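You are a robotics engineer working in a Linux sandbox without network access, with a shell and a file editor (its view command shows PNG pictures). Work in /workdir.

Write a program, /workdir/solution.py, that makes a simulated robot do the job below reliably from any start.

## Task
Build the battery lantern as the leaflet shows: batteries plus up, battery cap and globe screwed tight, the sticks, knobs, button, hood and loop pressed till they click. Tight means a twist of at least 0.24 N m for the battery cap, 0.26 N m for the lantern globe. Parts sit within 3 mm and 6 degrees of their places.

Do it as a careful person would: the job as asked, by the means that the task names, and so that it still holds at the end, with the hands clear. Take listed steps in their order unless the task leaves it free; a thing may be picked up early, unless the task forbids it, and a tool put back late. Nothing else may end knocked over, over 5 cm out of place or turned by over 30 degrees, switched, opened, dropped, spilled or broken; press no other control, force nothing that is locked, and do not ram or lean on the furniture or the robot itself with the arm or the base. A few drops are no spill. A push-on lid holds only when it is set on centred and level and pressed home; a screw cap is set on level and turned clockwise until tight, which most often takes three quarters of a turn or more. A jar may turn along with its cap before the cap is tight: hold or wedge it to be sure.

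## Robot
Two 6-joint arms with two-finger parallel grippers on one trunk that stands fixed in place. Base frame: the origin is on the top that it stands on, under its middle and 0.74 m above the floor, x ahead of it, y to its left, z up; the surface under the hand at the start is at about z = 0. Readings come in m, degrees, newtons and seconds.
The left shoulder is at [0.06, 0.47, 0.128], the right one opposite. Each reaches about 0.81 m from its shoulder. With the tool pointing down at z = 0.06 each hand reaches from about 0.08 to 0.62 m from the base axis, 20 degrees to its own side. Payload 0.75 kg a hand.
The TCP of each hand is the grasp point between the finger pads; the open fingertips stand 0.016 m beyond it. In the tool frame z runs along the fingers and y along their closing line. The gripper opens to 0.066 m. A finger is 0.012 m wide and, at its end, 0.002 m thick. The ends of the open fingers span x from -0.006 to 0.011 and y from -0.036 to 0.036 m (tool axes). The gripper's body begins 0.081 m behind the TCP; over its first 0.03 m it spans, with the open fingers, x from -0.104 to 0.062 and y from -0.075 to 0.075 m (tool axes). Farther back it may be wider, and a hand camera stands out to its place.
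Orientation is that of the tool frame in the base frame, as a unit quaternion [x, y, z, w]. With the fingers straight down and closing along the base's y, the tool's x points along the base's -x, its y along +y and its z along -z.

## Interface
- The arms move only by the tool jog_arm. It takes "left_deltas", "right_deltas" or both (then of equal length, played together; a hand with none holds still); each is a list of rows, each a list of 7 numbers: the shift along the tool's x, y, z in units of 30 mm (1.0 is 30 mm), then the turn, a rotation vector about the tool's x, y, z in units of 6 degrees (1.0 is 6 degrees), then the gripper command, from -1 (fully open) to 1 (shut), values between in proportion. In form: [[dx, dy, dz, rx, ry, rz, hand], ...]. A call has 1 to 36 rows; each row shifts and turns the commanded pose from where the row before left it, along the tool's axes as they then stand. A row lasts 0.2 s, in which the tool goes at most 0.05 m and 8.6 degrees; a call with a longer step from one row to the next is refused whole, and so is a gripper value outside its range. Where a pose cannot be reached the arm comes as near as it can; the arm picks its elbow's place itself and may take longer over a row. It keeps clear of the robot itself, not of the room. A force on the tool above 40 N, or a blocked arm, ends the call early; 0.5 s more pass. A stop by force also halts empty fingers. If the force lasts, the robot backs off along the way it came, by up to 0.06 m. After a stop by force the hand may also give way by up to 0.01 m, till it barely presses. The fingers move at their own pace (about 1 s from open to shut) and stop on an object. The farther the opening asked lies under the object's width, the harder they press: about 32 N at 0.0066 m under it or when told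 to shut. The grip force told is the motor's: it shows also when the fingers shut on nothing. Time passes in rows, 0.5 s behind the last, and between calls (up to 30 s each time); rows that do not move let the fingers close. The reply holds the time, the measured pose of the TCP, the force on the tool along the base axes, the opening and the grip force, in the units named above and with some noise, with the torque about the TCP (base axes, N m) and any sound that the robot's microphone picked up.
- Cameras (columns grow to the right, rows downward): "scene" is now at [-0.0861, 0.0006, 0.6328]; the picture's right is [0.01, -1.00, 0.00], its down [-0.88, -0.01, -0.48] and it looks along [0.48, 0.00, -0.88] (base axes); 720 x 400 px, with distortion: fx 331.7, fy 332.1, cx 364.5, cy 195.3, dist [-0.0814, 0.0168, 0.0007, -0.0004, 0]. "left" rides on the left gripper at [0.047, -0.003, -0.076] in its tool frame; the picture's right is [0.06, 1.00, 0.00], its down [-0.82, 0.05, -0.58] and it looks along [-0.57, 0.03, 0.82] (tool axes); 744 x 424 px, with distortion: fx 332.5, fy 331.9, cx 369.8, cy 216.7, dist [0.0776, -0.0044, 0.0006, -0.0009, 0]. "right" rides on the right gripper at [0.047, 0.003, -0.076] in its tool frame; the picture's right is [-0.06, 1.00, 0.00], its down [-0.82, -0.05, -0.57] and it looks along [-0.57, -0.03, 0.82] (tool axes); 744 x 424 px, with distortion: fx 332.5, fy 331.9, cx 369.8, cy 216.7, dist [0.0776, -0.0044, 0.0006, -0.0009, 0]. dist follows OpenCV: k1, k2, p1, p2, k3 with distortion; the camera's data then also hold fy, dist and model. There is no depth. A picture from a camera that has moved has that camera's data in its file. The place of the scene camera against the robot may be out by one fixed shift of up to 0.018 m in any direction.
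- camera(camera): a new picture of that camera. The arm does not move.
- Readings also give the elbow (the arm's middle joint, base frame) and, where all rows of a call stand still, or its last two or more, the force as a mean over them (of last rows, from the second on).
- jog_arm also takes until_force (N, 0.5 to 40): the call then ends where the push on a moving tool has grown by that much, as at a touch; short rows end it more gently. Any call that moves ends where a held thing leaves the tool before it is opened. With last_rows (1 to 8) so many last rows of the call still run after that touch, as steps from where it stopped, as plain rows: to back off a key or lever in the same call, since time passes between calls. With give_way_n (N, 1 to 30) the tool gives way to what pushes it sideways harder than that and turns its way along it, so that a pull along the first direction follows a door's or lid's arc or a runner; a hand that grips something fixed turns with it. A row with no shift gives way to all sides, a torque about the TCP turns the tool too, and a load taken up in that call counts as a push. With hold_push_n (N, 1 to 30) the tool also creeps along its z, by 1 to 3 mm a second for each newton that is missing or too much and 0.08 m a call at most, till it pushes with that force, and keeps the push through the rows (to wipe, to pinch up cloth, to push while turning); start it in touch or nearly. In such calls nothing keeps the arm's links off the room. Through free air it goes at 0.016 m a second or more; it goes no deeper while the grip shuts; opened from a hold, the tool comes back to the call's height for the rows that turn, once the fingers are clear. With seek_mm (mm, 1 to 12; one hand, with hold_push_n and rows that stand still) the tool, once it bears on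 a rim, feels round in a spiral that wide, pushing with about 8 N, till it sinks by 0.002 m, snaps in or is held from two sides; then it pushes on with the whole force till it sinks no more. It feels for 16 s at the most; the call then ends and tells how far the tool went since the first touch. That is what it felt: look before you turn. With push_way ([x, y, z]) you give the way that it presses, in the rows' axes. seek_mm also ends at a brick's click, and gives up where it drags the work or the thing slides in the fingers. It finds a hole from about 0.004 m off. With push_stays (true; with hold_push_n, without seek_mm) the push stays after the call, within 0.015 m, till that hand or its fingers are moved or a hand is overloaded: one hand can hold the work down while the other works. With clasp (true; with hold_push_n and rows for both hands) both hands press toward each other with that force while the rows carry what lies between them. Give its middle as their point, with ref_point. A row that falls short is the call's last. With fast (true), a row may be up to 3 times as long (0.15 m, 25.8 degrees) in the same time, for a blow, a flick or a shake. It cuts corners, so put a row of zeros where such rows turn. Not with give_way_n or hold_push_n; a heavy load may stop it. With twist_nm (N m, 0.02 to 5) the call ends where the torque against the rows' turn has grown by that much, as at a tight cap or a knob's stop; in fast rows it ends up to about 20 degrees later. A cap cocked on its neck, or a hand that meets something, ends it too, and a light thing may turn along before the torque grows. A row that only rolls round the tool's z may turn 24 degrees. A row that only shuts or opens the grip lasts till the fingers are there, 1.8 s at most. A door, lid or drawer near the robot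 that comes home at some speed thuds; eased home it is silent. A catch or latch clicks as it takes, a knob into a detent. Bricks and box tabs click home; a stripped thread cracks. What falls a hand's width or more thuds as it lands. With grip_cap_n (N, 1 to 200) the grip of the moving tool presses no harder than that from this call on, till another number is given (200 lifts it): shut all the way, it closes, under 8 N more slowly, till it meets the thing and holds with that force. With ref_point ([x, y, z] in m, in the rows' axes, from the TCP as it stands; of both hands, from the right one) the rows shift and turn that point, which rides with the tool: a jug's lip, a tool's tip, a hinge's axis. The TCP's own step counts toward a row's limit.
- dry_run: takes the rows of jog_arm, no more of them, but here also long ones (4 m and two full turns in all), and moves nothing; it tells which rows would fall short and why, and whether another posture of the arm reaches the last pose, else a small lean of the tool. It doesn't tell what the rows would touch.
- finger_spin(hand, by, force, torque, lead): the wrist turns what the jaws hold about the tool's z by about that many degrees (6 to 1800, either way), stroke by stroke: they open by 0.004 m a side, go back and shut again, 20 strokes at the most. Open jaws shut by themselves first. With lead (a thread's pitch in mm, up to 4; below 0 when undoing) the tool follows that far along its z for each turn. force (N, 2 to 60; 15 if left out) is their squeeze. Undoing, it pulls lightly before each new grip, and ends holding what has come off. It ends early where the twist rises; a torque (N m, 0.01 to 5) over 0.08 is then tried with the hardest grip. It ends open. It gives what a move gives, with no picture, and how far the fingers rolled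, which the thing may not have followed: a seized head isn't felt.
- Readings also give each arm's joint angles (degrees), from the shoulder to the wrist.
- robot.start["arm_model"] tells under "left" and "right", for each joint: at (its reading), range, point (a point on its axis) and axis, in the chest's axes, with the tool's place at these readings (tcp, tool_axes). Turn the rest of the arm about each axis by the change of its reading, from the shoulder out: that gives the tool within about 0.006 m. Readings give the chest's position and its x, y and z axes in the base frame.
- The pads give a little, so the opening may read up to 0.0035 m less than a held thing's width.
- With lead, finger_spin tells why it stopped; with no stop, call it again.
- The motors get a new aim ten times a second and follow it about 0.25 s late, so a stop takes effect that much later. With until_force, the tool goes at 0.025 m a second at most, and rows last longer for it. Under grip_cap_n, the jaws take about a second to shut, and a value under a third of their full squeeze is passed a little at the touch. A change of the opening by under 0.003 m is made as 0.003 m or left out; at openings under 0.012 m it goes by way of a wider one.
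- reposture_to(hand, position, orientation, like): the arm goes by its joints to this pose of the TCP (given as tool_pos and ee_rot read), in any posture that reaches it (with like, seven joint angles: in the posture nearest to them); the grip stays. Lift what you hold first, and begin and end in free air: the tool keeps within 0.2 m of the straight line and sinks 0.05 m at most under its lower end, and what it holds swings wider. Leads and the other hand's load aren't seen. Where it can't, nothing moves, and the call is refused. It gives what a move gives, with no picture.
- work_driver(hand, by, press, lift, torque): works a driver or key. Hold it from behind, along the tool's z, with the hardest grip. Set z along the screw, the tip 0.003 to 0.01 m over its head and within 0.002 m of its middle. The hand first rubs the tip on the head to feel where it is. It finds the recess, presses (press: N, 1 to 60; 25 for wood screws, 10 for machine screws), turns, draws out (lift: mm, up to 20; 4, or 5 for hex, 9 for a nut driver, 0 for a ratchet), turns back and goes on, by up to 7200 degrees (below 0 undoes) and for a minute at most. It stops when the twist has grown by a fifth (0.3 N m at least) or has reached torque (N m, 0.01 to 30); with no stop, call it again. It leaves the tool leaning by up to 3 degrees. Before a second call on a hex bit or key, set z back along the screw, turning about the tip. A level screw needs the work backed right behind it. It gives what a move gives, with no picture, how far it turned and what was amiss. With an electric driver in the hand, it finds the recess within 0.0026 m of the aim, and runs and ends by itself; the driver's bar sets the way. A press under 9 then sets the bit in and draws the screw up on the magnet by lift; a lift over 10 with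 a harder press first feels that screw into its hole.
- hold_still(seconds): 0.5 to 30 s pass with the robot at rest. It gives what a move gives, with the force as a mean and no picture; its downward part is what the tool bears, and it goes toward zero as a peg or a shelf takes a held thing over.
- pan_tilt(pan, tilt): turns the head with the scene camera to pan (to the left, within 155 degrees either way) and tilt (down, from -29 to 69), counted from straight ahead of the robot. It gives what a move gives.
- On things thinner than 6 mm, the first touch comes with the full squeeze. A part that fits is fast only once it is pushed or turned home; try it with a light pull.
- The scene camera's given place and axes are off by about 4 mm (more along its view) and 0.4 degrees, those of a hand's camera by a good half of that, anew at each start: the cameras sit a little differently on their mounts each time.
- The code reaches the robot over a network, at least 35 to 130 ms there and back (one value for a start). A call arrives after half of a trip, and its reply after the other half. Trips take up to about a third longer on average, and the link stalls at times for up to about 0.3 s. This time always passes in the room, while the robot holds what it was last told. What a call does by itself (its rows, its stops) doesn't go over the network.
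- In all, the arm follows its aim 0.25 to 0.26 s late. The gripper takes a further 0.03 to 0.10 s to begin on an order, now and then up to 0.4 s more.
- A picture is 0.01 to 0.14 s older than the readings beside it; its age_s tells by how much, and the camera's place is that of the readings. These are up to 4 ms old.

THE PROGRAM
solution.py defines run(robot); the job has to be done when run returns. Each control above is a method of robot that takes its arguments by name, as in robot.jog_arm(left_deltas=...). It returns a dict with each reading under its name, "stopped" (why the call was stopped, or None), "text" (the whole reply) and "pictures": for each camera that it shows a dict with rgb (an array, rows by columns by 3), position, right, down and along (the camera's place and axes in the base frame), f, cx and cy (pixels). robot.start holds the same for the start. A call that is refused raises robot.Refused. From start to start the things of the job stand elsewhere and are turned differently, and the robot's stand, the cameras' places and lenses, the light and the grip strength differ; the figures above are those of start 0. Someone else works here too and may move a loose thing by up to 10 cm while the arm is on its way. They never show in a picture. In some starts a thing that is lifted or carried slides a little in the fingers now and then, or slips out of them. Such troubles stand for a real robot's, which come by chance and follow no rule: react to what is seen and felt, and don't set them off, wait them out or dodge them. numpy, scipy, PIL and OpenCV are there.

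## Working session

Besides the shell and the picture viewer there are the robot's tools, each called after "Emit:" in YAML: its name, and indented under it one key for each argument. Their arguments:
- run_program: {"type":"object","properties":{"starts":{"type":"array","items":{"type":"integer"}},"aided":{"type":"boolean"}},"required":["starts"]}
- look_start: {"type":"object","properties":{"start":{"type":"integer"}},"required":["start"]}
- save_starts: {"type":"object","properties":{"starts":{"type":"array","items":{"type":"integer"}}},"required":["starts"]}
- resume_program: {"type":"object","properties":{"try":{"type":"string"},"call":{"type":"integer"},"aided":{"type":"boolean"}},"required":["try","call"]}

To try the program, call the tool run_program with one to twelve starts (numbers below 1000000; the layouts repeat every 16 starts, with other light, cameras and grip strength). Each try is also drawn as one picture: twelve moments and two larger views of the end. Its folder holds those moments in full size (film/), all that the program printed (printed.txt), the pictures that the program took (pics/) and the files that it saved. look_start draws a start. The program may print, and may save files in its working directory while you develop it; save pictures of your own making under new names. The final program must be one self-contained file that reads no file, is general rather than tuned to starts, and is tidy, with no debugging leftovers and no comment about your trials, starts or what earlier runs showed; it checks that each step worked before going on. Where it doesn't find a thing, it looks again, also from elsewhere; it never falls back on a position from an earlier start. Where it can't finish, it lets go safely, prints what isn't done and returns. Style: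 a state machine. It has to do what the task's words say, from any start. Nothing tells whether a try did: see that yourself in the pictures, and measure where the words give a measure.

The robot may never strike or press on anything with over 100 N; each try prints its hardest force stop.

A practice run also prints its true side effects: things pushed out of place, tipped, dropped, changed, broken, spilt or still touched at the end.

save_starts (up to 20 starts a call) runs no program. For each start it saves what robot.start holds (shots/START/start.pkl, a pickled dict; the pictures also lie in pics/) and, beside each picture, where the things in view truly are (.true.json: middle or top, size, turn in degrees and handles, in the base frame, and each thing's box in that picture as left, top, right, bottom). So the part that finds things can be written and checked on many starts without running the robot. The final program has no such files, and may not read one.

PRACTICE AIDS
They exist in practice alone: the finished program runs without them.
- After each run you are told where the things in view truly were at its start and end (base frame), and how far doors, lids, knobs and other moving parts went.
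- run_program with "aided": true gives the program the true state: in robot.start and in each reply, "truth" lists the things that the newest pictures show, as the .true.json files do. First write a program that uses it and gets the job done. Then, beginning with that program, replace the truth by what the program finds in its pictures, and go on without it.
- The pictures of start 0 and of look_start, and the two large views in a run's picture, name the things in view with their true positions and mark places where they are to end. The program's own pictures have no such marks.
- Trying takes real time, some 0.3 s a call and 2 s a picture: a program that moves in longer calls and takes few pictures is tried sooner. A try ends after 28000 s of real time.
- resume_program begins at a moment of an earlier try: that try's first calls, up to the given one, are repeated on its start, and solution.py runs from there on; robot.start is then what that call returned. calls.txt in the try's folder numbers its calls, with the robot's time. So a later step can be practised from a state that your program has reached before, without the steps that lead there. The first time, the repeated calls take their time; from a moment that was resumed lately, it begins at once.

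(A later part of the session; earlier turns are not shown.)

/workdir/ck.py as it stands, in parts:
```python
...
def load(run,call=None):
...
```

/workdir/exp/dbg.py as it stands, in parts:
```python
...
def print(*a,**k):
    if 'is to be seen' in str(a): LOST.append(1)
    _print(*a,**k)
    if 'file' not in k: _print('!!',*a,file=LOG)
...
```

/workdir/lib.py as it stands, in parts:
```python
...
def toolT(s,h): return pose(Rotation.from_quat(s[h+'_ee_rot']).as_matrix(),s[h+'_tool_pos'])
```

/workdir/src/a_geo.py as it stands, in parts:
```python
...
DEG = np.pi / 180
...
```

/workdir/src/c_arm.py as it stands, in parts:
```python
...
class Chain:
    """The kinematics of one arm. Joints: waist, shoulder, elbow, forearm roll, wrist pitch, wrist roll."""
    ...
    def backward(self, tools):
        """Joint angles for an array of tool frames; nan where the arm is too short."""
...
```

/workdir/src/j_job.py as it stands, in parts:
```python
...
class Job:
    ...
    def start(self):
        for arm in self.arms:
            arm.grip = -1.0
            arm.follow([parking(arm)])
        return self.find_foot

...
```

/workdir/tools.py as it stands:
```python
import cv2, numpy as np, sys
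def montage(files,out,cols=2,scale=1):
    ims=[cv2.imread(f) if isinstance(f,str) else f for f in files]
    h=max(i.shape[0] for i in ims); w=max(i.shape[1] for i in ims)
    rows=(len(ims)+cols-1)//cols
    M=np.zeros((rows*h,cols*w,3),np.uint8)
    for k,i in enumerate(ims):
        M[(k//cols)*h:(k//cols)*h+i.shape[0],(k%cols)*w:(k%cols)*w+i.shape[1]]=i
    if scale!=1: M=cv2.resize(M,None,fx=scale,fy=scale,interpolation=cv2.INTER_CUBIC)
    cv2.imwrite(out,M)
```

```bash
cd /workdir && for r in runs/04[26]_*; do awk -v R=${r: -2} '/^[0-9]+ t=/{s=$4; k=$5} k=="reflector"&&/held|seat|measured|set on/{o=o" |"substr(s,1,3)" "$0} END{gsub(/ +/," ",o); print R, o}' $r/log.txt | sed 's/\[0\.[0-9]* 0\.[0-9]* 0\.[0-9]* *\]//g' | cut -c1-520; done
```

```text
64  |rev held 0.85 87 [-0.4 -0. -0.1 0.1 0.1 -0. ] 0.0427 |aim held 0.76 87 [ 0. 0. 0.1 -0.1 0.3 0.1] 0.0427 |aim seat 0.65 378 [-0.2 0.1 0.1 -0.2 -0.1 -0. ]  |ins over seat [ 1.4 1. 14.8 0.3 -0.1 -0.1] [-0.05 -0.03 0.61 0.01 -0.23 -0.29] |ins set on False [ 1.2 2. 0.1 0.6 -0.3 -0. ] [2.2 1.6 5. ] |exa seat 0.62 338 [ 0.2 0.4 0. -0.3 -0.2 -0. ]  |exa measured 0.89 100 [ 0.8 1.5 0.2 0.3 0.2 -0. ]
65  |rev held 0.77 92 [-0.4 -0. 0.1 0. 0.1 -0. ] 0.0428 |aim held 0.87 92 [ 0. 0.1 -0.1 -0.1 -0.3 -0.1] 0.0428 |aim seat 0.68 546 [ 0. -1.2 -0.3 0.1 -0.2 0.2]  |ins over seat [ 0.2 -0.3 11.6 -0.3 -0.1 0.1] [ 0.16 0.3 0.06 -0.22 0.14 0.02] |ins set on False [-0. 0.4 0.2 0.4 -0.1 0.1] [0.5 1.7 2.4] |exa seat 0.66 491 [ 0.1 -0.7 -0.3 0. -0.3 0.2]  |exa measured 0.93 99 [-0.1 -0.4 0.1 -0. 0.3 -0. ]
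66 
67  |rev held 0.79 90 [ 0.4 0. -0. 0.1 0.3 -0.2] 0.0425 |aim held 0.77 90 [ 0.1 -0. 0. -0. 0. 0. ] 0.0425 |aim seat 0.62 463 [-0.8 -0.3 -0.2 -0.1 -0.6 0.2]  |ins over seat [-0.6 -0. 12.3 -0. -0.1 0.1] [ 0.11 0.46 -0.04 -0. 0.1 -0.03] |ins set on False [-0.6 0.2 -0.2 0.2 -0.1 0.1] [1. 2.1 3.6] |exa seat 0.62 440 [-0.5 -0.4 -0.2 0. -0.5 0.2]  |exa measured 0.89 100 [-0.5 0.2 -0.2 -0. 0.2 -0. ]
68  |rev held 0.74 93 [ 0.6 0.1 -0.6 -0.2 0.4 0.4] 0.0425 |aim held 0.73 92 [-0. -0. 0.2 0. 0.2 -0. ] 0.0425 |aim seat 0.64 404 [-0.1 -0.3 -0.1 0.1 -0.2 0.1]  |ins over seat [ 0.1 0.6 14. 0. 0. -0.1] [ 0.52 -0.52 0.34 -1.19 0.22 0.72] |ins set on False [ 0.7 -1.6 0.2 -0.4 -0.3 -0.3] [ 1.3 -2. 4.6] |exa seat 0.71 235 [ 0.1 -0.3 -0. 0.1 -0.2 0. ]  |exa measured 0.85 101 [ 0.3 -1.3 -0.3 0.5 0. 0.1]
69  |rev held 0.87 85 [-0.2 -0. -0.2 0.1 0.1 -0. ] 0.0427 |aim held 0.74 85 [-0.1 -0. -0. 0.1 0.1 -0. ] 0.0427 |aim seat 0.82 384 [-0.2 -1.3 -0.2 0.1 0. 0.6]  |ins over seat [-0.7 1.3 15.8 0.5 -0.1 0. ] [ 0.31 0.32 0.45 -0.05 -0.34 0.07] |ins set on False [-0.3 0.3 0.1 0.3 0. -0. ] [ 0.7 -0.4 2. ] |exa seat 0.82 444 [ 0.1 -1.4 -0.3 0.2 0. 0.5]  |exa measured 0.9 92 [-0.9 0.4 0.1 -0.4 -0.3 -0. ]
70  |rev held 0.81 91 [-0.9 0. 0. 0.1 0. -0. ] 0.0427 |aim held 0.75 91 [ 0. 0. 0. 0. 0.1 -0. ] 0.0427 |aim seat 0.64 508 [-0.9 0.1 -0.1 -0. -0.5 0.1]  |ins over seat [ 0. -0.5 13.4 -0. 0.1 -0.1] [-0.01 0.03 0.15 -0.03 0.21 0.04] |ins set on False [ 0.4 1.2 -0.3 0.2 -0.1 -0.1] [0.3 0. 2.6] |exa seat 0.63 472 [-1.5 -0.1 -0.2 0. -0.7 0.1]  |exa measured 0.89 100 [ 0.8 0.9 0.2 -0.3 0.4 -0.2]
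71  |rev held 0.85 91 [ 0. -0. -0.1 0.1 -0. 0. ] 0.0426 |aim held 0.85 91 [ 0.1 -0. -0. 0.1 0.3 -0.1] 0.0426 |aim seat 0.67 363 [-0.9 1.1 0.1 -0.3 -0.1 0.2]  |ins over seat [ 0.3 0.1 12.3 0. -0.2 -0.2] [-0.07 0.51 -0.25 -0.19 -0.06 -0.16] |ins set on False [ 0.2 0.3 -0.1 0.3 -0.4 -0.2] [1. 2.9 5.8] |exa seat 0.57 327 [-1.1 1.3 0.1 -0.4 -0.2 0.2]  |exa measured 0.95 100 [-0.1 -0.6 0. 0.3 -0.3 0.1]
72  |rev held 0.79 93 [-0. 0. 0.1 0.1 0.1 -0.1] 0.043 |aim held 0.79 93 [ 0.1 -0. 0.1 0. -0. -0. ] 0.043 |aim seat 0.71 399 [ 0.1 1.4 0.2 -0.4 -0.3 0.3]  |ins over seat [ 0.2 1.8 12.6 0.4 0.1 0.2] [-0.04 1.25 -0.42 -0.93 0.43 -0.26] |ins set on False [ 0. 0.2 -0. 0.2 -0.2 0.1] [0.1 1. 2.1] |exa seat 0.75 283 [-0.1 1.1 0.1 -0.4 -0.3 0.2]  |exa measured 0.88 101 [ 0.5 0.4 0.3 0.3 -0.2 0.1]
73 
74  |rev held 0.82 91 [-0.2 -0. -0. 0.1 0.2 -0. ] 0.0427 |aim held 0.84 91 [ 0.1 0. -0. -0.1 0.1 0. ] 0.0427 |aim seat 0.64 376 [ 0.2 -0.1 -0.1 -0.1 -0.3 0. ]  |ins over seat [-0.5 -0.1 10.7 -0.2 0.1 0.2] [-0.15 0.55 0.04 -0.21 0.08 -0.15] |ins set on False [ 0.7 0.4 0.2 0.3 -0.3 0.1] [2.1 2.4 0.4] |exa seat 0.58 327 [ 0.4 -0.4 -0.2 -0.1 -0.2 0.1]  |exa measured 0.97 100 [ 0.5 0. -0.6 -0.1 -0.1 -0. ]
75  |rev held 0.78 91 [-1.2 -0. -0.3 0.1 0.1 -0. ] 0.0429 |aim held 0.84 91 [ 0. 0. 0.1 -0.1 -0.1 -0. ] 0.0429 |aim seat 0.67 508 [ 0.8 -0.8 -0. 0.1 -0. 0.4]  |ins over seat [-0.5 -0.4 12.4 -0.1 0.2 -0. ] [0.39 0.05 0.02 0. 0.27 0.04] |ins set on False [ 0.7 1.3 0.1 0.3 -0.3 0.2] [-0.1 0.1 4.1] |exa seat 0.67 444 [ 1.1 -1. -0. 0. 0.1 0.4]  |exa measured 0.93 99 [ 0.8 1.1 0.1 -0.1 -0.2 -0. ]
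76  |rev held 0.85 88 [-0.3 -0. 0.2 0. -0. 0. ] 0.0429 |aim held 0.84 87 [ 0.1 0.1 -0.2 -0.2 -0.2 -0.1] 0.0429 |aim seat 0.71 500 [ 0.8 0.8 -0.2 -0.1 -0.3 -0. ]  |ins over seat [ 0.3 -0.5 11. -0.1 0. -0.2] [-0.26 0.35 0.35 0.42 -0.75 -0.14] |ins set on False [ 0.2 0.4 0.6 0.5 -0.3 -0. ] [1.3 1.5 7.4] |exa seat 0.71 507 [ 0.8 0.8 -0.4 -0.1 -0.3 -0. ]  |exa measured 0.96 94 [-0. 0.6 0.5 1.4 0.1 0.3]
77  |rev held 0.93 76 [-0.3 0. -0. -0. -0.2 -0. ] 0.0428 |aim held 0.84 76 [-0.1 -0. 0.1 -0.1 0.1 -0. ] 0.0428 |aim seat 0.71 118 [ 0.1 -0. 0.1 -0.1 0.1 0. ]  |ins over seat [-0.8 -1.3 12.4 -0.4 0.2 0.1] [ 0.07 1.16 0.04 -0.96 0.44 -0.02] |ins set on False [ 1. -0.1 -0.9 0.1 -0.4 0.1] [1.4 1.7 3.8] |exa seat 0.89 397 [ 0.6 0.6 -0.3 -0.3 0.2 -0. ]  |exa measured 0.91 86 [-0.1 -1.7 -0.2 0.2 -0.2 0. ]
78  |rev held 0.88 88 [-0.5 -0. 0.1 0.1 -0.1 0. ] 0.0425 |aim held 0.83 89 [ 0. -0. 0. 0.1 0.2 -0. ] 0.0425 |aim seat 0.71 494 [ 0.1 0.1 -0.4 -0.2 -0.2 0.3]  |ins over seat [-0.2 -0.9 13.2 -0.2 0. -0.1] [-0.16 0.52 -0.09 -0. -0.05 -0.11] |ins set on False [ 0.2 0.6 -0.4 0.1 -0.1 -0.1] [-0.6 0.1 4.7] |exa seat 0.71 412 [ 0.3 0.2 -0.4 -0.2 -0.3 0.3]  |exa measured 0.9 100 [ 0.4 0.6 -0.2 -0.2 0.2 -0.1]
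79  |rev held 0.85 91 [-0.5 -0. 0.4 -0. 0.2 0. ] 0.0428 |aim held 0.83 91 [ 0. 0. 0.1 0.2 -0.1 0. ] 0.0428 |aim seat 0.68 555 [-0.6 -0.2 0. 0.2 -0.3 0. ]  |ins over seat [ 0.8 0.9 15. 0.3 -0.2 0.2] [-0.06 0.09 0. 0.04 0.47 -0.4 ] |ins set on False [-0.5 -0.6 0.1 -0.1 0.1 0. ] [-1.4 -2. 0.2] |exa seat 0.59 463 [-0.8 -0.6 0. 0.3 -0.4 -0. ]  |exa measured 0.86 99 [-0.1 -0.5 0.3 -0.2 -0.1 -0.1]
80  |rev held 0.85 87 [ 0.1 -0. 0.1 -0.1 0.2 0.1] 0.0425 |aim held 0.89 87 [-0. 0.1 0.1 -0.3 -0.1 -0.1] 0.0425 |aim seat 0.63 531 [ 0. 0.8 -0.1 -0. -0.1 0. ]  |ins over seat [-0.3 0. 11.2 -0.1 -0.1 0.1] [-0.18 0.66 -0.66 -0.2 0.24 -0.47] |ins set on False [-1.2 -0.6 0.1 -0.2 0.1 -0. ] [-1.4 -1.2 -0.7] |exa seat 0.64 464 [ 0.5 1.3 -0.1 -0.3 -0.1 0. ]  |exa measured 0.85 99 [-1. -1.3 -0.1 0.1 0.1 -0. ]
81 
82  |rev held 0.91 76 [-0.6 0. -0.1 0. -0.4 0. ] 0.0425 |aim held 0.75 76 [-0. -0. -0. 0.2 0.2 -0.1] 0.0425 |aim seat 0.72 126 [-0.3 -0.1 -0. -0.1 0. -0.1]  |ins over seat [ 0.3 -0.5 12.6 -0. 0.1 0.2] [-0. 0.33 -0.72 -0.28 0.67 -0.1 ] |ins set on False [ 0.3 1.2 -0.3 0.3 -0.1 -0. ] [2.2 4.2 4.6] |exa seat 0.86 395 [-0.3 0.3 -0.1 -0.1 0. -0. ]  |exa measured 0.91 86 [ 1.3 0.9 -0.3 -0.4 0.9 -0. ]
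83  |rev held 0.8 91 [ 0.2 -0. -0. 0.2 0.2 -0.1] 0.0429 |aim held 0.88 91 [ 0.1 -0. -0. -0. 0.1 0. ] 0.0429 |aim seat 0.7 477 [-0.8 0.6 -0.3 -0.1 -0.7 0.1]  |ins over seat [-0.5 -1.4 14.3 -0.3 -0. 0.2] [-0.12 0.24 0.05 0.02 0.31 -0.45] |ins set on False [-1. -1. 0.2 -0.1 0.1 0.2] [-1.3 -3.8 -1.5] |exa seat 0.68 426 [-0.6 0.5 -0.2 -0.1 -0.7 0.1]  |exa measured 0.96 100 [-0.6 -0.8 -0.1 -0.3 0.2 -0.2]
84  |rev held 0.79 91 [ 0.1 0. -0.3 0. 0.1 -0. ] 0.0426 |aim held 0.81 90 [ 0.1 -0.1 0.1 0.3 0.3 -0.3] 0.0426 |aim seat 0.64 508 [ 0.1 -1.1 -0.1 0.3 -0.3 0.4]  |ins over seat [ 0.5 -0.1 13.3 0. -0.1 0. ] [ 0.09 0.15 -0.31 0.07 0.36 -0.1 ] |ins set on False [-0.4 -0.8 -0.2 -0.2 0. 0. ] [-1.2 0. 3. ] |exa seat 0.61 423 [ 0.5 -0.6 -0.1 0. -0.1 0.3]  |exa measured 0.89 100 [-0.9 -1.1 -0. 0.3 0. 0. ]
85  |rev held 0.87 85 [-0.1 -0. 0.1 -0. -0.1 -0. ] 0.0428 |aim held 0.83 85 [-0.2 -0. -0. 0.2 -0.1 0.1] 0.0428 |aim seat 0.81 400 [-0.3 -0. -0.2 -0.2 -0.2 0.6]  |ins over seat [ 0.7 0.1 11.7 -0.1 0.2 -0. ] [ 0.02 1.11 -0.98 -0.24 0.32 -0.24] |ins set on False [ 0. 0.4 -0.2 0.3 -0.1 -0.1] [-0.5 1.5 0.2] |exa seat 0.79 469 [-0.1 -0.1 -0.2 -0.3 -0.1 0.5]  |exa measured 0.94 93 [ 0.3 0.3 -0.2 -0.2 -0.3 0.1]
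86  |rev held 0.81 91 [ 0.1 0. 0.2 0.1 0. -0. ] 0.043 |aim held 0.88 91 [ 0.1 0. -0.1 -0.2 0.1 0.1] 0.043 |aim seat 0.64 485 [-0.7 0.2 -0.3 -0.1 -0.5 0.5]  |ins over seat [-0.2 -0.5 11.3 -0. 0.1 0.1] [-0.07 0.62 -0.24 -0.05 -0.04 -0.18] |ins set on False [ 0.2 0.6 -0.1 0.2 -0.2 0.2] [0.8 1.2 2.9] |exa seat 0.65 426 [-1.2 0.4 -0.3 -0. -0.7 0.4]  |exa measured 0.95 100 [ 0.6 0.1 -0.2 -0.2 0.4 -0.1]
87  |rev held 0.84 91 [ 0.6 -0. -0. 0.2 0.1 -0. ] 0.0428 |aim held 0.9 90 [ 0. 0. 0. -0. 0.1 0. ] 0.0428 |aim seat 0.6 356 [-1. 0. 0.1 -0.3 -0.5 0.1]  |ins over seat [-0.4 -0.4 12.2 -0.2 -0. 0.1] [-0.04 -0.36 0.86 -0.12 -0.19 0.14] |ins set on False [-0.1 0.6 0.4 0.3 -0.1 0.2] [1.5 3.8 4.6] |exa seat 0.57 335 [-1. -0.5 0.2 -0.1 -0.4 0.1]  |exa measured 0.94 99 [-0.2 0.4 0.3 0. -0.2 0. ]
```

```bash
cd /workdir && cat src/b_models.py
```

```text
# ---------------------------------------------------------------- the hand and the parts

NECK = np.array([16.1, 0])
PINS = {"black knob": (-40.1, 28.2), "red button": (-40.1, 0), "white knob": (-40.1, -28.2)}
THIRDS = np.array([[np.cos(angle), np.sin(angle)] for angle in np.array([0, 120, 240]) * DEG])
TUBES = NECK + 15 * THIRDS
SOCKETS = 12.5 * THIRDS
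PAD = np.array([2.7, 0, 12]) * MM
TIPS = np.array([2.7, 0, 16]) * MM
DOWN = np.diag([-1.0, 1, -1])

# Sections of one finger in the tool's frame: z, least and greatest x, inner and outer y from the fingertip's face.
FINGER = np.array([[16, -2, 7.8, 0, 2.1], [6, -5.6, 11.4, 1, 7], [-8, -10.7, 16.4, 2.4, 13],
                   [-30, -18.7, 24.3, 4.6, 22], [-48, -29, 31, 4.6, 28], [-68, -26, 26, 4.6, 28]])
PALM = np.array([(x, y, z) for x in (-28, 0, 24) for y in range(-76, 77, 19) for z in (-68, -100)]
                + [(x, y, z) for x, z in ((36, -76), (48, -69), (60, -82)) for y in (-8, 8)]
                + [(x, y, z) for x, z in ((-45, -108), (-68, -92), (-90, -82), (-111, -122), (-83, -140)) for y in (-22, 0, 22)]
                + [(x, y, z) for x in (-35, 35) for y in (-40, 40) for z in (-140, -190, -235)])


def finger_corners(width, sections=FINGER):
    return [[(x, side * (width / 2 + y), z) for z, *sizes in sections for x in sizes[:2] for y in sizes[2:]]
            for side in (-1, 1)]


def hand_points(width):
    """Points on the hand's skin for an opening, in metres."""
    sections = np.vstack([FINGER, (FINGER[1:] + FINGER[:-1]) / 2])
    return np.vstack([*finger_corners(width / MM, sections), PALM]) * MM


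def finger_shape(width):
    shape = Shape(DARK)
    for side in (-1, 1):
        for *ends, count in (((14.27, 15.8, -16), (7.82, 2.08, 15.91), 40), ((6, -0.04, 15.91), (-2, -0.06, 15.91), 14),
                             ((-2, -0.06, 15.91), (-18.68, 4.6, -30), 40)):
            start, end = [(x, side * (width / 2 + y), z) for x, y, z in ends][::side]
            shape.edge(start, end, count, (1, 0, -1), half=0)
    return shape


def finger_screens(width, tool):
    shape = Shape()
    for corners in finger_corners(width / MM, FINGER[[0, 2, 3]]) + finger_corners(width / MM, FINGER[3:]):
        shape.hull(corners, -0.7)
    return shape.placed(tool)


def foot_shape(bare=True):
    """The foot on its board; bare while the battery tubes still show."""
    shape, long, wide, corner, top = Shape(GREEN), 56, 44, 11.7, 19.3
    for side in (-1, 1):
        shape.edge([side * long, -side * (wide - corner), top], [side * long, side * (wide - corner), top], 24, (side, 0, 1), 1, crease=0)
        shape.edge([side * (long - corner), side * wide, top], [-side * (long - corner), side * wide, top], 30, (0, side, 1), 1, crease=0)
    for quarter, (a, b) in enumerate([(1, 1), (-1, 1), (-1, -1), (1, -1)]):
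        at, arc = (a * (long - corner), b * (wide - corner)), (90 * quarter, 90 * quarter + 90)
        shape.paint(GREEN).rim(corner, top, 6, at, 1, crease=0, arc=arc).wall(corner, 7, top - 1, 3, at, (a, b, 0), 45)
        shape.rim(corner, 6, 6, at, facing=-45, arc=arc).paint(PALE).rim(3.24, 6.37, 20, (a * 69.1, b * 59.1))
    shape.hull([(a * (long - u), b * (wide - v), z) for a in (-1, 1) for b in (-1, 1) for z in (6, top - 0.5) for u, v in ((0.5, 7), (7, 0.5))])
    shape.paint(GREEN).wall(29.1, top, 36, 8, NECK).tube(23, 29.1, 0, 36, NECK).tube(23, 25, 0, 54, NECK)
    for at in PINS.values():
        shape.paint(STEEL).rim(2.67, 28.5, 12, at, 0.4).tube(0, 2.67, 0, 28.5, at)
    if bare:
        shape.paint(GREEN).rim(23, 54, 60, NECK, facing=135, step=DARK)
        for at in TUBES:
            shape.paint(LIGHT).rim(9.75, 53.4, 20, at).rim(8.55, 53.4, 20, at, facing=135, step=DARK).tube(8.55, 9.75, 0, 53.4, at)
    return shape


def knob_shape(tint, radius):
    return (Shape(tint).rim(radius, 14.8, 40, fillet=1.2, crease=0.3, step=LIGHT).rim(radius, 0, 40, facing=-45, fillet=0.3)
            .wall(radius, 1, 13, 8).tube(0, radius, 0, 14.4))


KNOB_HOLE = Shape(DARK).rim(4.4, 15, 24, facing=90, half=0)


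def battery_shape():
    return (Shape(BLUE).rim(6.9, 0, 24, facing=-45, fillet=0.5).wall(6.9, 1, 35, 20).rim(6.9, 36, 24, facing=0, half=0, step=YELLOW)
            .paint(ANY).wall(6.9, 37, 48, 5).paint((-0.5, -0.4, 1.2)).rim(6.9, 49, 24, fillet=0.6, crease=0.5).tube(0, 6.9, 0, 49))


def stick_shape():
    return (Shape(YELLOW).rim(5.87, 66, 24, fillet=1.5, crease=0).wall(5.87, 18, 64, 24).rim(5.87, 16.9, 20, facing=0, half=0)
            .tube(0, 5.87, 16.9, 65.4).paint(PALE).wall(6.8, 8.7, 16.9, 4).rim(6.8, 8.7, 24, facing=-45).tube(0, 6.8, 8.7, 16.9))


def ring_shape():
    return (Shape(ORANGE).rim(29, 8, 60, fillet=0.5, crease=0.3, step=LIGHT).rim(29, 0, 60, facing=-45, fillet=0.5).wall(29, 1, 7, 3)
            .rim(25, 8, 60, facing=135, fillet=0.5, crease=0.3, step=DARK).rim(25, 0, 60, facing=-135, fillet=0.5).tube(25, 29, 0, 8))


REFLECTOR_STUB = Shape(ANY).rim(6.05, 20, 20, fillet=0.6).wall(6.05, 14, 19, 3).tube(0, 6.05, 0, 19.7)


def reflector_shape():
    return (Shape((-0.5, -0.2, 1.2)).rim(22, 9.5, 60, facing=35, half=35).paint(ANY).rim(22, 0, 40, facing=-45)
            .rim(20.4, 0, 80, facing=-90, half=0).tube(0, 22, 0, 9.5).join(REFLECTOR_STUB, np.eye(4)))


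def cap_shape():
    shape = (Shape(DARK).rim(29, 0, 60, facing=-45, fillet=0.5).wall(29, 1, 27.5, 10).rim(29, 28.5, 60, fillet=0.5, crease=0.3, step=LIGHT)
             .rim(24, 44.5, 60, fillet=0.5, crease=0.3, step=LIGHT).rim(22, 44.5, 60, facing=135, crease=0.5, step=DARK)
             .tube(0, 29, 0, 28.5).tube(22, 24, 0, 44.5).tube(0, 24, 0, 35.5))
    for at in SOCKETS:
        shape.paint(LIGHT).rim(6.64, 44.6, 24, at).rim(4, 44.6, 16, at, facing=135, step=DARK).tube(0, 6.64, 0, 44.6, at)
    return shape.paint(ANY).rim(27.1, 0, 40, facing=-90, half=0)


def hood_shape():
    return (Shape(GREEN).rim(35.6, 9.9, 80, facing=35, half=35, crease=0.2, step=LIGHT).rim(35.6, 7, 80, facing=-45)
            .rim(14.8, 29, 40, fillet=0.6, step=LIGHT).rim(14.8, 18, 40, facing=35, half=0, step=DARK)
            .paint(DARK).wall(14.8, 18, 28, 4).wall(3.85, 29, 36, 3).rim(3.85, 29, 14, half=0)
            .paint(ANY).rim(3.85, 37, 16, fillet=0.6, step=LIGHT).tube(0, 35.6, 7, 9.9).tube(0, 14.8, 0, 29).tube(0, 3.85, 0, 37))


def globe_shape():
    return (Shape(GREEN).rim(28.2, 0, 60, facing=-45, crease=0).wall(28.2, 1, 11, 5).rim(28.2, 11.8, 60, step=(0.7, -1.4, 0.7))
            .rim(26.6, 0, 60, facing=-135, crease=0).tube(26.6, 28.2, 0, 11.8)
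            .paint(PALE).wall(27.6, 13, 87, 20).wall(25, 13, 87, 20).rim(27.6, 87.5, 60))


BOW = pose(turn([0, np.pi / 2, 0]), [0, 0, 25.5 * MM])


def loop_shape():
    bow, corners = Shape(DARK).tube(11, 14.6, -1.3, 1.3), circle(13, 0, 12)
    for start, end in zip(corners, np.roll(corners, 1, 0)):
        bow.sweep(np.linspace(start, end, 9)[1::2], unit(end - start), UP, 2.1, 180, 0)
    return (Shape(DARK).rim(8.8, 0, 30, facing=-45, fillet=0.4, crease=0).wall(8.8, 1, 11.5, 8).rim(8.8, 12, 30, fillet=0.6, crease=0)
            .tube(0, 8.8, 0, 12).join(bow, BOW))


# How surfaces differ from the table: the logarithms of red by green and of green by blue, and half that of green.
TONES = {"black": (-0.12, -0.26, -0.47), "white": (-0.19, -0.32, 0.17), "red": (0.75, -0.1, -0.45), "green": (-0.62, -0.01, -0.11),
         "blue": (-0.25, -0.62, -0.32), "gold": (-0.02, 0.05, -0.04), "steel": (-0.12, -0.36, 0.05), "orange": (0.35, 0.32, -0.19),
         "yellow": (-0.04, 0.72, 0.06), "glass": (-0.16, -0.29, 0.05), "paper": (-0.22, -0.34, 0.24)}


def circle(radius, height, count=16):
    angles = np.arange(count) * 2 * np.pi / count
    return np.c_[radius * np.cos(angles), radius * np.sin(angles), np.full(count, height)]


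def drum(tone, radius, low, high, at=(0, 0)):
    """A convex patch of one tone for the sketch of a part."""
    return [(tone, (np.vstack([circle(radius, low), circle(radius, high)]) + [*at, 0]) * MM)]


def hoop(tone, inner, outer, low, high, frame=np.eye(4)):
    corners = np.stack([circle(radius, z) for radius in (inner, outer) for z in (low, high)], 1) * MM
    return [(tone, apply(frame, np.vstack([corners[index - 1], corners[index]]))) for index in range(len(corners))]


def resting(tilt, height, doubt=0):
    """The frame of a part at rest over the origin, with its top tipped toward x, and how unusual that rest is."""
    return pose(turn([0, tilt * DEG, 0]), [0, 0, height * MM]), doubt


FALLEN = 1
UPRIGHT = (-55, -45, -30, -20, -10, 0, 10, 20, 30, 38, 45, 55)
SIDEWAYS = (-115, -100, -90, -75, -65, 60, 65, 70, 80, 90, 100, 115)
ALL_ROUND = (*UPRIGHT, *SIDEWAYS, -165, -150, -135, -125, 120, 125, 135, 150, 165)


class Kind:
    """A kind of part, upright with its origin at the bottom.

    The profile lists radius, bottom and top of its sections, and the rests are the ways it can stand or lie; those marked
    FALLEN come only after a mishap, and are told from the others by their edges alone. The fingers
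    take it where it is `width` wide, with their pads `level` over its bottom and `aside` from its axis, at one of the pitches.
    Its sharpness is the least share of its edges that must be found in a picture.
    """

    def __init__(self, name, shape, sketch, profile, rests, width, level, aside=0, count=1, sharpness=0.58, pitches=ALL_ROUND):
        self.name, self.shape, self.sketch, self.profile, self.count = name, shape, sketch, np.array(profile) * MM, count
        self.width, self.level, self.aside, self.opening = width * MM, level * MM, aside * MM, min(width + 14, 66) * MM
        self.pitches, self.sharpness = np.array(pitches) * DEG, sharpness
        self.radius, self.height = self.profile[:, 0].max(), self.profile[:, 2].max()
        self.middle = UP * self.height / 2
        self.rests = [resting(*rest) for rest in rests]
        self.points = np.vstack([circle(radius, z, 12) for radius, *ends in self.profile for z in ends])

    def placings(self, rest):
        """Frames of a rest with the part's middle over the origin, turned in every way that looks different."""
        turns = 12 if self in (FOOT, RACK, LOOP) or abs(rest[2, 2]) < 0.95 else 4 if self is CAP else 1
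        return spins(turns) @ shifted(rest, -apply(rest, self.middle) * [1, 1, 0])

    def grasp(self, pitch):
        """The tool's frame in the part's frame, closing along y and pitched away from the part's top."""
        rotation = turn([0, pitch, 0]) @ DOWN
        return pose(rotation, [0, self.aside, self.level] - rotation @ PAD)


def knob_kind(name, tint, tone, radius):
    return Kind(name, knob_shape(tint, radius), drum(tone, radius, 0, 15), [(radius, 0, 15)],
                [(0, 0), (90, radius, FALLEN)], 2 * radius, 9)


KNOBS = [knob_kind("black knob", DARK, "black", 9.55), knob_kind("red button", RED, "red", 7.35),
         knob_kind("white knob", PALE, "white", 9.55)]
BATTERY = Kind("battery", battery_shape(), drum("blue", 7, 0, 36) + drum("gold", 7, 36, 49) + drum("steel", 7, 49, 50),
               [(7, 0, 50)], [(0, 0), (90, 7, 0.04), (180, 50, FALLEN)], 14, 42, count=3, sharpness=0.45)
CAP = Kind("battery cap", cap_shape(), drum("black", 29, 0, 28.5) + drum("black", 24, 28.5, 44.5)
           + sum((drum("white", 6.6, 44.5, 44.6, at) for at in SOCKETS), []), [(29, 0, 28.5), (24, 28.5, 44.6)],
           [(0, 0), (107.3, 36.2, FALLEN), (180, 44.6, FALLEN)], 58, 18)
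RING = Kind("seal ring", ring_shape(), hoop("orange", 25, 29, 0, 8), [(29, 0, 8)], [(0, 0)], 4, 8, 27, pitches=UPRIGHT)
STICK = Kind("led stick", stick_shape(), drum("yellow", 5.9, 17, 66) + drum("steel", 6.8, 8.7, 17),
             [(2, 0, 8.7), (6.8, 8.7, 17), (5.9, 17, 66)], [(0, 1), (90, 7, 0.1)], 11.8, 58, count=3)
REFLECTOR = Kind("reflector cap", reflector_shape(), drum("steel", 22, 0, 9.5) + drum("steel", 6, 9.5, 20),
                 [(22, 0, 9.5), (6, 9.5, 20)], [(0, 0), (146.7, 20, FALLEN), (180, 20, FALLEN)], 44, 6.5)
GLOBE = Kind("globe", globe_shape(), drum("glass", 27.5, 11, 88) + hoop("green", 25.5, 28.3, 0, 11),
             [(28.2, 0, 88)], [(90.4, 28.2), (0, 0, FALLEN), (180, 88, FALLEN)], 55.2, 64, sharpness=0.35)
HOOD = Kind("hood", hood_shape(), drum("green", 35.6, 7, 10) + drum("green", 14.8, 10, 29),
            [(26, 0, 7), (35.6, 7, 10), (25, 10, 14), (14.8, 14, 29), (3.9, 29, 37)], [(0, 0)], 29.6, 24.5, pitches=UPRIGHT)
LOOP = Kind("carry loop", loop_shape(), drum("black", 8.8, 0, 12) + hoop("black", 11, 15, -2, 2, BOW),
            [(8.8, 0, 12), (15.1, 20, 30), (8, 30, 40.5)], [(100.5, 10.3), (0, 0, 0.2)], 17.6, 8, pitches=(*SIDEWAYS, *UPRIGHT[3:9]))
FOOT = Kind("foot", foot_shape(), [("green", np.array([(x, y, z) for x in (-55, 55) for y in (-43, 43) for z in (6, 19)]) * MM)]
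            + drum("green", 28, 19, 54, NECK) + drum("black", 23, 54, 54.1, NECK), [(60, 0, 54)], [(0, 0)], 0, 0)
HOLDERS = [(0, y) for y in (-48, 0, 48)]
WELLS = [(-44, y) for y in (-48, 0, 48)]
RACK = Kind("rack", None, sum([drum("yellow", 5.9, 28, 77, at) for at in HOLDERS] + [drum("black", 9, 10, 20, at) for at in HOLDERS]
                              + [drum("black", 11, 10, 31.5, at) for at in WELLS], []), [(7, 20, 90)], [(0, 0)], 0, 0)
KINDS = (STICK, HOOD, GLOBE, CAP, RING, REFLECTOR, LOOP, BATTERY, *KNOBS)
```

```bash
cd /workdir && for s in 76 79 85; do echo == $s; awk '/^[0-9]+ t=/{k=$5" "$6; s=$4} k=="lantern globe"||k=="globe "{if(s=="aim"||s=="insert"||s=="examine"||s=="screw"||s=="release")print}' runs/046_start$s/log.txt | cut -c1-130; done; python - <<'E'
import pickle,glob
E
```

```text
== 76
713 t=1151 cpu=172 aim globe
   [pic 717 ]
   held 0.49 177 [ 1.1 -1.3 -2.3 -1.1 -0.4  3.2] 0.0551
   seat 0.62 520 [ 1.5  1.1 -0.2 -0.3  0.2  0. ] [0.08 0.07 0.24]
717 t=1161 cpu=173 insert globe
   over seat [-0.6  0.2 83.4 -0.   0.2 -0. ] [-0.05  0.08 -0.15  0.06  0.14  0.03]
      v [0.1 0.9 2.9] [-1.7  2.7 -1.8]
      v [ 1.9 -1.4 -1.3] [-0.8  0.6 -1.3]
      v [ 0.  -0.6 50.1] [ 0.9 -1.9 -0.4]
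      v [-0.6  0.9 39.2] [-0.4 -0.4 -1.3]
      v [-1.3  1.  31.9] [-0.3  1.  -0.7]
      v [ 0.2 -0.8 24.3] [-1.   1.3 -0.7]
      v [-0.4 -0.8 20.1] [-0.7  1.9 -1.2]
      v [ 0.  -1.  14.6] [-0.6  1.3 -1. ]
      v [ 0.2 -0.4  6.6] [ 0.7 -2.3  0.4]
      v [-1.8  1.9 -0.9] [-0.2  2.5 -2.6]
      v [-0.3 -0.9  5.8] [-0.6  0.   0.4]
      v [-0.6 -0.8  3.2] [-0.2  0.  -1.6]
      v [-0.3 -1.2  1.6] [-1.3  1.1  2.3]
   set on False [-0.3 -1.2  7.1 -0.4 -0.2  0. ] [-1.3  1.1  2.3]
734 t=1181 cpu=173 release globe
736 t=1184 cpu=173 examine globe
   [pic 738 ]
   seat 0.74 541 [ 1.4  1.2 -0.4 -0.5  0.3  0.1] [0.06 0.06 0.2 ]
   measured 0.54 116 [-1.4 -0.7  7.4  0.1  0.9 -0.3]
738 t=1185 cpu=174 screw globe
   [pic 742 ]
   seat 0.5 794 [ 1.2  0.7 -0.1 -0.5 -0.   0.1] [0.05 0.06 0.15]
   >> 751 finger_spin fingers rolled: 200.0 | strokes: 3
   spin 200.0 3 [ -0.5  -1.1  -4.3   0.3  -0.7 -19.2] 0.0659
   >> 758 finger_spin fingers rolled: 200.0 | strokes: 3
   spin 200.0 3 [ -0.4  -1.6  -3.3  -0.2  -0.6 -19.5] 0.0659
   >> 764 finger_spin fingers rolled: 200.0 | strokes: 3
   spin 200.0 3 [  1.2  -0.3  -1.8   0.6  -0.9 -19.3] 0.0659
   >> 771 finger_spin fingers rolled: 155.0 | strokes: 4 | stopped: the twist at the wrist rose to the torque asked for
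   spin 155.0 4 [ 0.1  3.1  4.1 -0.1  0.1 22.6] 0.0659
   >> 774 finger_spin fingers rolled: 0.0 | strokes: 2 | stopped: the twist at the wrist rose to the torque asked for
   spin 0.0 2 [-1.9 -3.   0.7 -0.9  0.2 -8.6] 0.0659
777 t=1330 cpu=175 examine globe
   [pic 779 ]
   seat 0.66 562 [ 1.1  0.1 -0.1 -0.1 -0.2  0.3] [0.05 0.06 0.19]
   measured 0.46 216 [-0.2 -0.   1.5  0.  -0.1  0. ]
== 79
666 t=1036 cpu=119 aim globe
   [pic 669 ]
   held 0.32 268 [ 0.4  0.1 -0.1  0.2  0.2 -0.2] 0.0548
   seat 0.77 711 [-1.3  0.3  0.1  0.1 -0.2 -0. ] [0.06 0.06 0.24]
669 t=1044 cpu=120 insert globe
   over seat [-0.6 -0.3 81.7  0.   0.1 -0. ] [ 0.21  0.6  -0.21 -0.82 -0.02  0.04]
      v [-0.5 -0.1  3.2] [ 0.2 -2.8 -0.6]
      v [-0.5  0.3  1.1] [-0.1  1.5 -0.9]
      v [-0.4 -0.2  1.5] [ 0.2  1.7 -1.2]
      v [-0.2 -0.7  1.9] [ 1.5 -2.2  0.4]
      v [-0.1 -1.   1.9] [ 0.8 -0.7 -0.2]
   set on False [-0.1 -1.  77.9 -0.2 -0.  -0.1] [ 0.8 -0.7 -0.2]
   over seat [-0.1 -0.6 82.3  0.1 -0.  -0.1] [ 0.1   0.34 -0.38 -0.79  0.22  0.04]
      v [-0.4 -0.7  2.3] [ 1.  -0.9  0. ]
      v [-0.3  0.5 -1.1] [0.  0.  0.2]
      v [-0.6  0.4 50.9] [ 0.1 -0.8 -0.2]
      v [ 0.   0.2 44.2] [ 0.4 -1.4 -1.2]
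      v [ 0.1  0.  37.8] [ 0.7  2.2 -0.4]
      v [ 0.1 -1.1 31.8] [-0.4 -0.2 -0.8]
      v [-0.9  0.5 23.1] [ 0.   1.6 -1. ]
      v [-0.2 -2.7 14.9] [ 0.2 -1.4 -0.5]
      v [-0.5  1.1  6. ] [-0.9 -0.3 -1.7]
      v [-0.3 -1.2  1.5] [ 0.2 -3.   0.3]
      v [-0.9  0.9  0.1] [ 0.5  1.3 -1.1]
      v [-0.9  0.3  7.1] [ 0.4  1.8 -0.8]
      v [-0.1 -0.8  3.9] [-0.3 -0.1 -0.2]
      v [0.5 0.7 1.6] [-0.9  1.8 -0.6]
      v [0.4 0.  1.5] [ 0.4 -1.   0.1]
      v [ 0.3 -0.   1.3] [ 0.4  0.9 -0.8]
      v [-0.   0.2  0.3] [ 0.7  2.2 -2.2]
   set on False [-0.   0.2  5.8 -0.   0.1  0.1] [ 0.7  2.2 -2.2]
698 t=1080 cpu=121 release globe
700 t=1083 cpu=121 examine globe
   [pic 702 ]
   seat 0.75 736 [-1.4 -0.1  0.1  0.2 -0.1 -0.1] [0.05 0.05 0.2 ]
   measured 0.42 220 [-0.3  0.4  7.8 -0.6  0.1 -0. ]
702 t=1084 cpu=121 screw globe
   [pic 706 ]
   seat 0.57 754 [ 0.1 -0.4 -0.2  0.7 -0.3  0.1] [0.04 0.05 0.13]
   >> 715 finger_spin fingers rolled: 200.0 | strokes: 3
   spin 200.0 3 [ -1.5  -2.9 -16.7  -0.8   0.1 -19.6] 0.066
   >> 721 finger_spin fingers rolled: 200.0 | strokes: 3
   spin 200.0 3 [ -0.9  -2.2 -10.7   0.1  -0.2 -19.7] 0.066
   >> 725 finger_spin fingers rolled: 200.0 | strokes: 3
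   spin 200.0 3 [ -0.8  -0.8  -9.3  -0.3  -0.5 -19.6] 0.0656
   >> 732 finger_spin fingers rolled: 102.0 | strokes: 3 | stopped: the twist at the wrist rose to the torque asked for
   spin 102.0 3 [  0.5  -0.3  -3.7   1.1   0.9 -84.7] 0.066
   >> 737 finger_spin fingers rolled: 7.0 | strokes: 2 | stopped: the twist at the wrist rose to the torque asked for
   spin 7.0 2 [ -0.4  -0.2  -0.4   0.2   0.  -12.8] 0.066
740 t=1238 cpu=122 examine globe
   [pic 742 ]
   seat 0.51 549 [ 0.5 -0.4 -0.2 -0.2 -0.1  0.2] [0.06 0.08 0.23]
   measured 0.45 219 [ 0.3 -0.2  1.7  0.3 -0.3  0.1]
== 85
566 t=920 cpu=119 aim globe
   [pic 569 ]
   held 0.51 269 [ 1.2 -0.1 -0.9  0.1  0.   0.2] 0.0547
   seat 0.71 603 [-0.3  0.9 -0.2 -0.2 -0.   0.1] [0.08 0.07 0.22]
569 t=932 cpu=119 insert globe
   over seat [ 0.6  0.3 81.7 -0.1  0.1 -0.2] [-0.05  0.61 -1.05 -0.19  0.27  0.41]
      v [-0.1 -0.2  3.3] [ 0.2 -0.4 -0.8]
      v [ 0.  -0.1  2.6] [-0.8 -0.6 -0.1]
      v [0.1 0.2 2. ] [-0.2 -0.7 -0.2]
      v [-0.5 -0.8 -3.8] [ 0.  -0.2 -0.2]
      v [-0.5 -0.6 49.2] [-0.6 -0.3 -0.3]
      v [ 0.9  0.9 39.8] [-0.4  0.4 -0.7]
      v [-0.7 -0.8 28.4] [-0.7 -0.4 -0.7]
      v [ 0.1  0.  23.4] [-0.3 -0.8 -0.4]
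      v [-0.2 -0.1 16.5] [-0.5 -0.2 -1.6]
      v [0.6 0.2 8.6] [ 0.  -0.4 -1.1]
      v [ 0.2 -0.6  0.9] [-0.8 -0.7 -0.4]
      v [ 0.4 -0.5  0.4] [-0.2  0.8  0.4]
      v [ 0.5 -0.2  5.2] [-0.1  0.7 -1.2]
      v [ 0.4 -0.4  3.3] [-0.8 -1.4 -0.4]
      v [ 0.9 -0.8  1.2] [ 1.5  0.7 -0.4]
      v [ 1.  -0.9  1. ] [ 0.1 -2.2  0.2]
      v [ 1.  -0.8  1. ] [ 0.6 -0.9  1.4]
      v [ 1.  -0.9  1. ] [ 1.  -1.1  2.3]
   set on False [ 1.  -0.9  6.5  0.   0.2 -0.2] [ 1.  -1.1  2.3]
589 t=956 cpu=120 release globe
591 t=960 cpu=120 examine globe
   [pic 593 ]
   seat 0.67 632 [-0.2  1.  -0.2 -0.3 -0.   0.1] [0.07 0.06 0.2 ]
   measured 0.41 218 [ 0.4 -0.1  7.6  0.4  0.2 -0. ]
593 t=961 cpu=120 screw globe
   [pic 597 ]
   seat 0.48 773 [ 0.7  0.4  0.1 -0.1 -0.3  0.4] [0.05 0.06 0.16]
   >> 604 finger_spin fingers rolled: 200.0 | strokes: 3
   spin 200.0 3 [ -0.1   0.7  -5.8  -0.1   0.3 -19.4] 0.0659
   >> 610 finger_spin fingers rolled: 200.0 | strokes: 3
   spin 200.0 3 [ -0.8  -2.2   2.5  -0.4  -0.3 -18.5] 0.0659
   >> 616 finger_spin fingers rolled: 200.0 | strokes: 3
   spin 200.0 3 [ -0.5   1.1  -4.4   0.1   0.3 -19.2] 0.0659
   >> 623 finger_spin fingers rolled: 102.0 | strokes: 3 | stopped: the twist at the wrist rose to the torque asked for
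   spin 102.0 3 [  0.7   0.6  -2.2   1.3  -0.3 -86.1] 0.0655
   >> 627 finger_spin fingers rolled: 0.0 | strokes: 2 | stopped: the twist at the wrist rose to the torque asked for
   spin 0.0 2 [ -1.1   0.9   0.7   0.4   0.6 -10.3] 0.0659
630 t=1091 cpu=121 examine globe
   [pic 632 ]
   seat 0.64 626 [ 0.6 -0.3  0.2 -0.1 -0.3  0.5] [0.04 0.06 0.18]
   measured 0.47 218 [-0.2  0.4  1.7  0.2  0.1  0. ]
```

Emit:
save_starts:
  starts: [81]

```text
shots/81: start.pkl, pics/000_scene.true.json, pics/000_right.true.json, pics/000_left.true.json
```

```bash
cd /workdir && cat ck.py t46.py t60.py; python - <<'E'
import pickle,glob,numpy as np,lib
E
cat lib.py | head -20
```

```text
import pickle,types,numpy as np,glob,os,sys,json,cv2
from lib import *
def load(run,call=None):
    CK,V=pickle.load(open(f'/workdir/runs/{run}/ck.pkl','rb'))
    call=max(CK) if call is None else max(c for c in CK if c<=call)
    d=pickle.loads(CK[call]); st=pickle.load(open('/workdir/shots/0/start.pkl','rb'))
    robot=types.SimpleNamespace(start=st,Refused=Exception); job=Job(robot); K={k.name:k for k in KINDS}
    def P(p):
        if p is None: return None
        q=Part(K[p[0]],p[1],p[2]); q.moves,q.troubles=p[3:5]; return q
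    for a,x in zip(job.arms,d['arms']): a.__dict__.update(x)
    job.table.__dict__.update(d['table']); job.__dict__.update(d['job'])
    for k,v in d['lists'].items(): setattr(job.table,k,[P(p) for p in v])
    job.arm=job.arms[d['arm']]; job.step=None if d['step'] is None else STEPS[d['step']]; job.part=P(d['part']) if d['pi'] is None else job.table.loose[d['pi']]
    job.move=d['move'] and Move(job.arms[d['move'][0]],*d['move'][1:]); job.state=d['state']; job.call=call
    return job,V
def picfile(run,call):
    """the file of the picture taken by a call"""
    lines=[l.split() for l in open(f'/workdir/runs/{run}/calls.txt')]
    cams=[int(l[0]) for l in lines if l[-1]=='camera']
    fs=sorted(glob.glob(f'/workdir/runs/{run}/pics/*.png'),key=lambda f:int(os.path.basename(f).split('_')[0]))
    return fs[cams.index(call)-len(cams)]
def view_of(run,call,V=None):
    f=picfile(run,call); j=json.load(open(f[:-4]+'.json')); j['rgb']=cv2.imread(f)[...,::-1]; v=View(j)
    for x in V or []:
        if x['call']==call: v.frame,v.tool=x['frame'],x['tool']; v.screens=finger_screens(x['width'],v.tool); v.opening=x['width']
    return v
def pics(run,calls,out='/workdir/tmp/m.png',cols=2,scale=0.7,box=None):
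    ims=[cv2.imread(picfile(run,c)) for c in calls]
    ims=[(255*(i/255.)**0.7).astype(np.uint8) for i in ims]
    if box: ims=[i[box[1]:box[3],box[0]:box[2]] for i in ims]
    montage(ims,out,cols,scale)
# collect route problems from checkpoints
import lib,ck
from ck import *
class Got(Exception): pass
def fake(job):
    st=dict(job.link.state); job.link.state=st
    for a in job.arms:
        m=a.aim+a.droop; T=a.chain.forward(m)
        st[a.side+'_tool_pos']=T[:3,3]; st[a.side+'_ee_rot']=Rotation.from_matrix(T[:3,:3]).as_quat()
        st[a.side+'_width']=job.step.kind.width if job.held is not None and a is job.arm else 0.033*(1-a.grip)
        a.reaches=lambda p:True
def problem(run,call):
    job,V=load(run,call); fake(job)
    def rt(arm,goal,points,blocks,*a): raise Got((arm,goal,points,blocks))
    old=lib.route; lib.route=rt; lib.note=lambda *a:None; lib.show=lambda x:x
    try: getattr(job,job.state)()
    except Got as g: return job.state+' '+job.step.kind.name,g.args[0]
    except Exception as e: return None
    finally: lib.route=old
if __name__=='__main__':
    out=[]
    for r in sorted(glob.glob('runs/031_*')):
        r=r[5:]; CK,_=pickle.load(open(f'runs/{r}/ck.pkl','rb'))
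        for c,b in CK.items():
            if pickle.loads(b)['state'] in('take','aim','put_down','survey'):
                p=problem(r,c)
                if p:
                    name,(arm,goal,points,blocks)=p
                    out.append((r[-2:],c,name,arm.side,arm.joints,goal,points,[(b.back,b.radius,b.low,b.high,b.half) for b in blocks]))
    pickle.dump(out,open('tmp/routes.pkl','wb')); print(len(out))
import lib,ck,time
from ck import *
from t46 import fake,Got
lib.note=lambda *a:print(*a); lib.show=lambda x:np.round(np.asarray(x)*[1e3,1e3,1e3,57.296,57.296,57.296],1)
def P(ms): return [(m.arm.side[0],round(np.arctan2(m.grasp[2,0],-m.grasp[2,2])*57.3),round(m.cost),m.stop is not None) for m in ms[:6]]
job,V=load('042_start64',769); fake(job); print(job.state,job.part.frame.round(3)); print(P(lib.moves(job.table,job.step,job.part,job.seat)))
job,V=load('042_start66',470); fake(job); print(job.state)
for c in (472,475):
    seen=job.see_fitted(view_of('042_start66',c,V))
job.part.frame=job.seat@seen
ms=lib.moves(job.table,job.step,job.part,job.seat); print(P(ms))
for m in ms[:3]: T=job.part.frame@m.grasp; print((apply(T,PAD)-job.seat[:3,3]).round(4),T[:3,:3].round(2)[2])
import glob,pickle,json,sys
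for _f in sorted(glob.glob('/workdir/src/*.py')): exec(compile(open(_f).read(),_f,'exec'))
exec(open('/workdir/dev_vis.py').read())
from tools import montage
np.set_printoptions(suppress=True,precision=3,linewidth=170)
def toolT(s,h): return pose(Rotation.from_quat(s[h+'_ee_rot']).as_matrix(),s[h+'_tool_pos'])
```

```bash
cd /workdir && cat > t65.py <<'E'
from lib import *
import os
for n in sorted(map(int,os.listdir('shots'))):
    s=pickle.load(open(f'shots/{n}/start.pkl','rb'))
    out=[]
    for h in('left','right'):
        c=Chain(s,h); q=c.backward(toolT(s,h)); ja=np.delete(s[h+'_joint angles'],2)*c.senses
        out.append(np.abs(q/DEG-ja).max().round(1)); out.append(round(ja[2],1))
        if n==81: print(h,q/DEG,ja,c.upper,c.fore,c.hand,c.crook/DEG,s[h+'_tool_pos'],s['arm_model'][h]['tcp'])
    print(n,out,end='; ')
E
python t65.py
```

```text
0 [np.float64(0.1), np.float64(84.6), np.float64(0.2), np.float64(61.7)]; 1 [np.float64(0.1), np.float64(85.4), np.float64(0.1), np.float64(44.8)]; 2 [np.float64(0.1), np.float64(85.2), np.float64(0.1), np.float64(42.4)]; 3 [np.float64(0.1), np.float64(77.5), np.float64(0.2), np.float64(61.6)]; 4 [np.float64(0.0), np.float64(86.5), np.float64(0.1), np.float64(59.8)]; 5 [np.float64(0.1), np.float64(76.0), np.float64(0.1), np.float64(37.4)]; 6 [np.float64(0.2), np.float64(40.1), np.float64(0.2), np.float64(77.1)]; 7 [np.float64(0.1), np.float64(60.5), np.float64(0.2), np.float64(68.4)]; 8 [np.float64(0.1), np.float64(95.9), np.float64(0.0), np.float64(99.3)]; 9 [np.float64(0.2), np.float64(22.6), np.float64(0.1), np.float64(83.7)]; 10 [np.float64(0.1), np.float64(82.4), np.float64(0.1), np.float64(56.9)]; 11 [np.float64(0.1), np.float64(62.2), np.float64(0.1), np.float64(60.0)]; 12 [np.float64(0.1), np.float64(60.0), np.float64(0.0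), np.float64(72.8)]; 13 [np.float64(0.1), np.float64(86.7), np.float64(0.2), np.float64(99.3)]; 14 [np.float64(0.1), np.float64(76.1), np.float64(0.1), np.float64(70.7)]; 15 [np.float64(0.3), np.float64(66.3), np.float64(0.1), np.float64(78.6)]; left [-48.983  -3.193  79.29    0.01  104.959 -48.751] [-48.9  -3.2  79.2  -0.1 105.  -48.7] 0.30591982609827695 0.30002103259604984 0.1997378782304448 11.226998118430457 [0.2769, 0.2209, 0.3033] [0.2769, 0.221, 0.1753]
right [56.622    nan    nan    nan    nan    nan] [ 56.6  49.4  13.1   0.  118.8  56.2] 0.30587113299558033 0.29999589997198295 0.1997421838270524 11.232130984851818 [0.3507, -0.0288, 0.2173] [0.3507, -0.0288, 0.0892]
81 [np.float64(0.1), np.float64(79.2), np.float64(nan), np.float64(13.1)]; 
```

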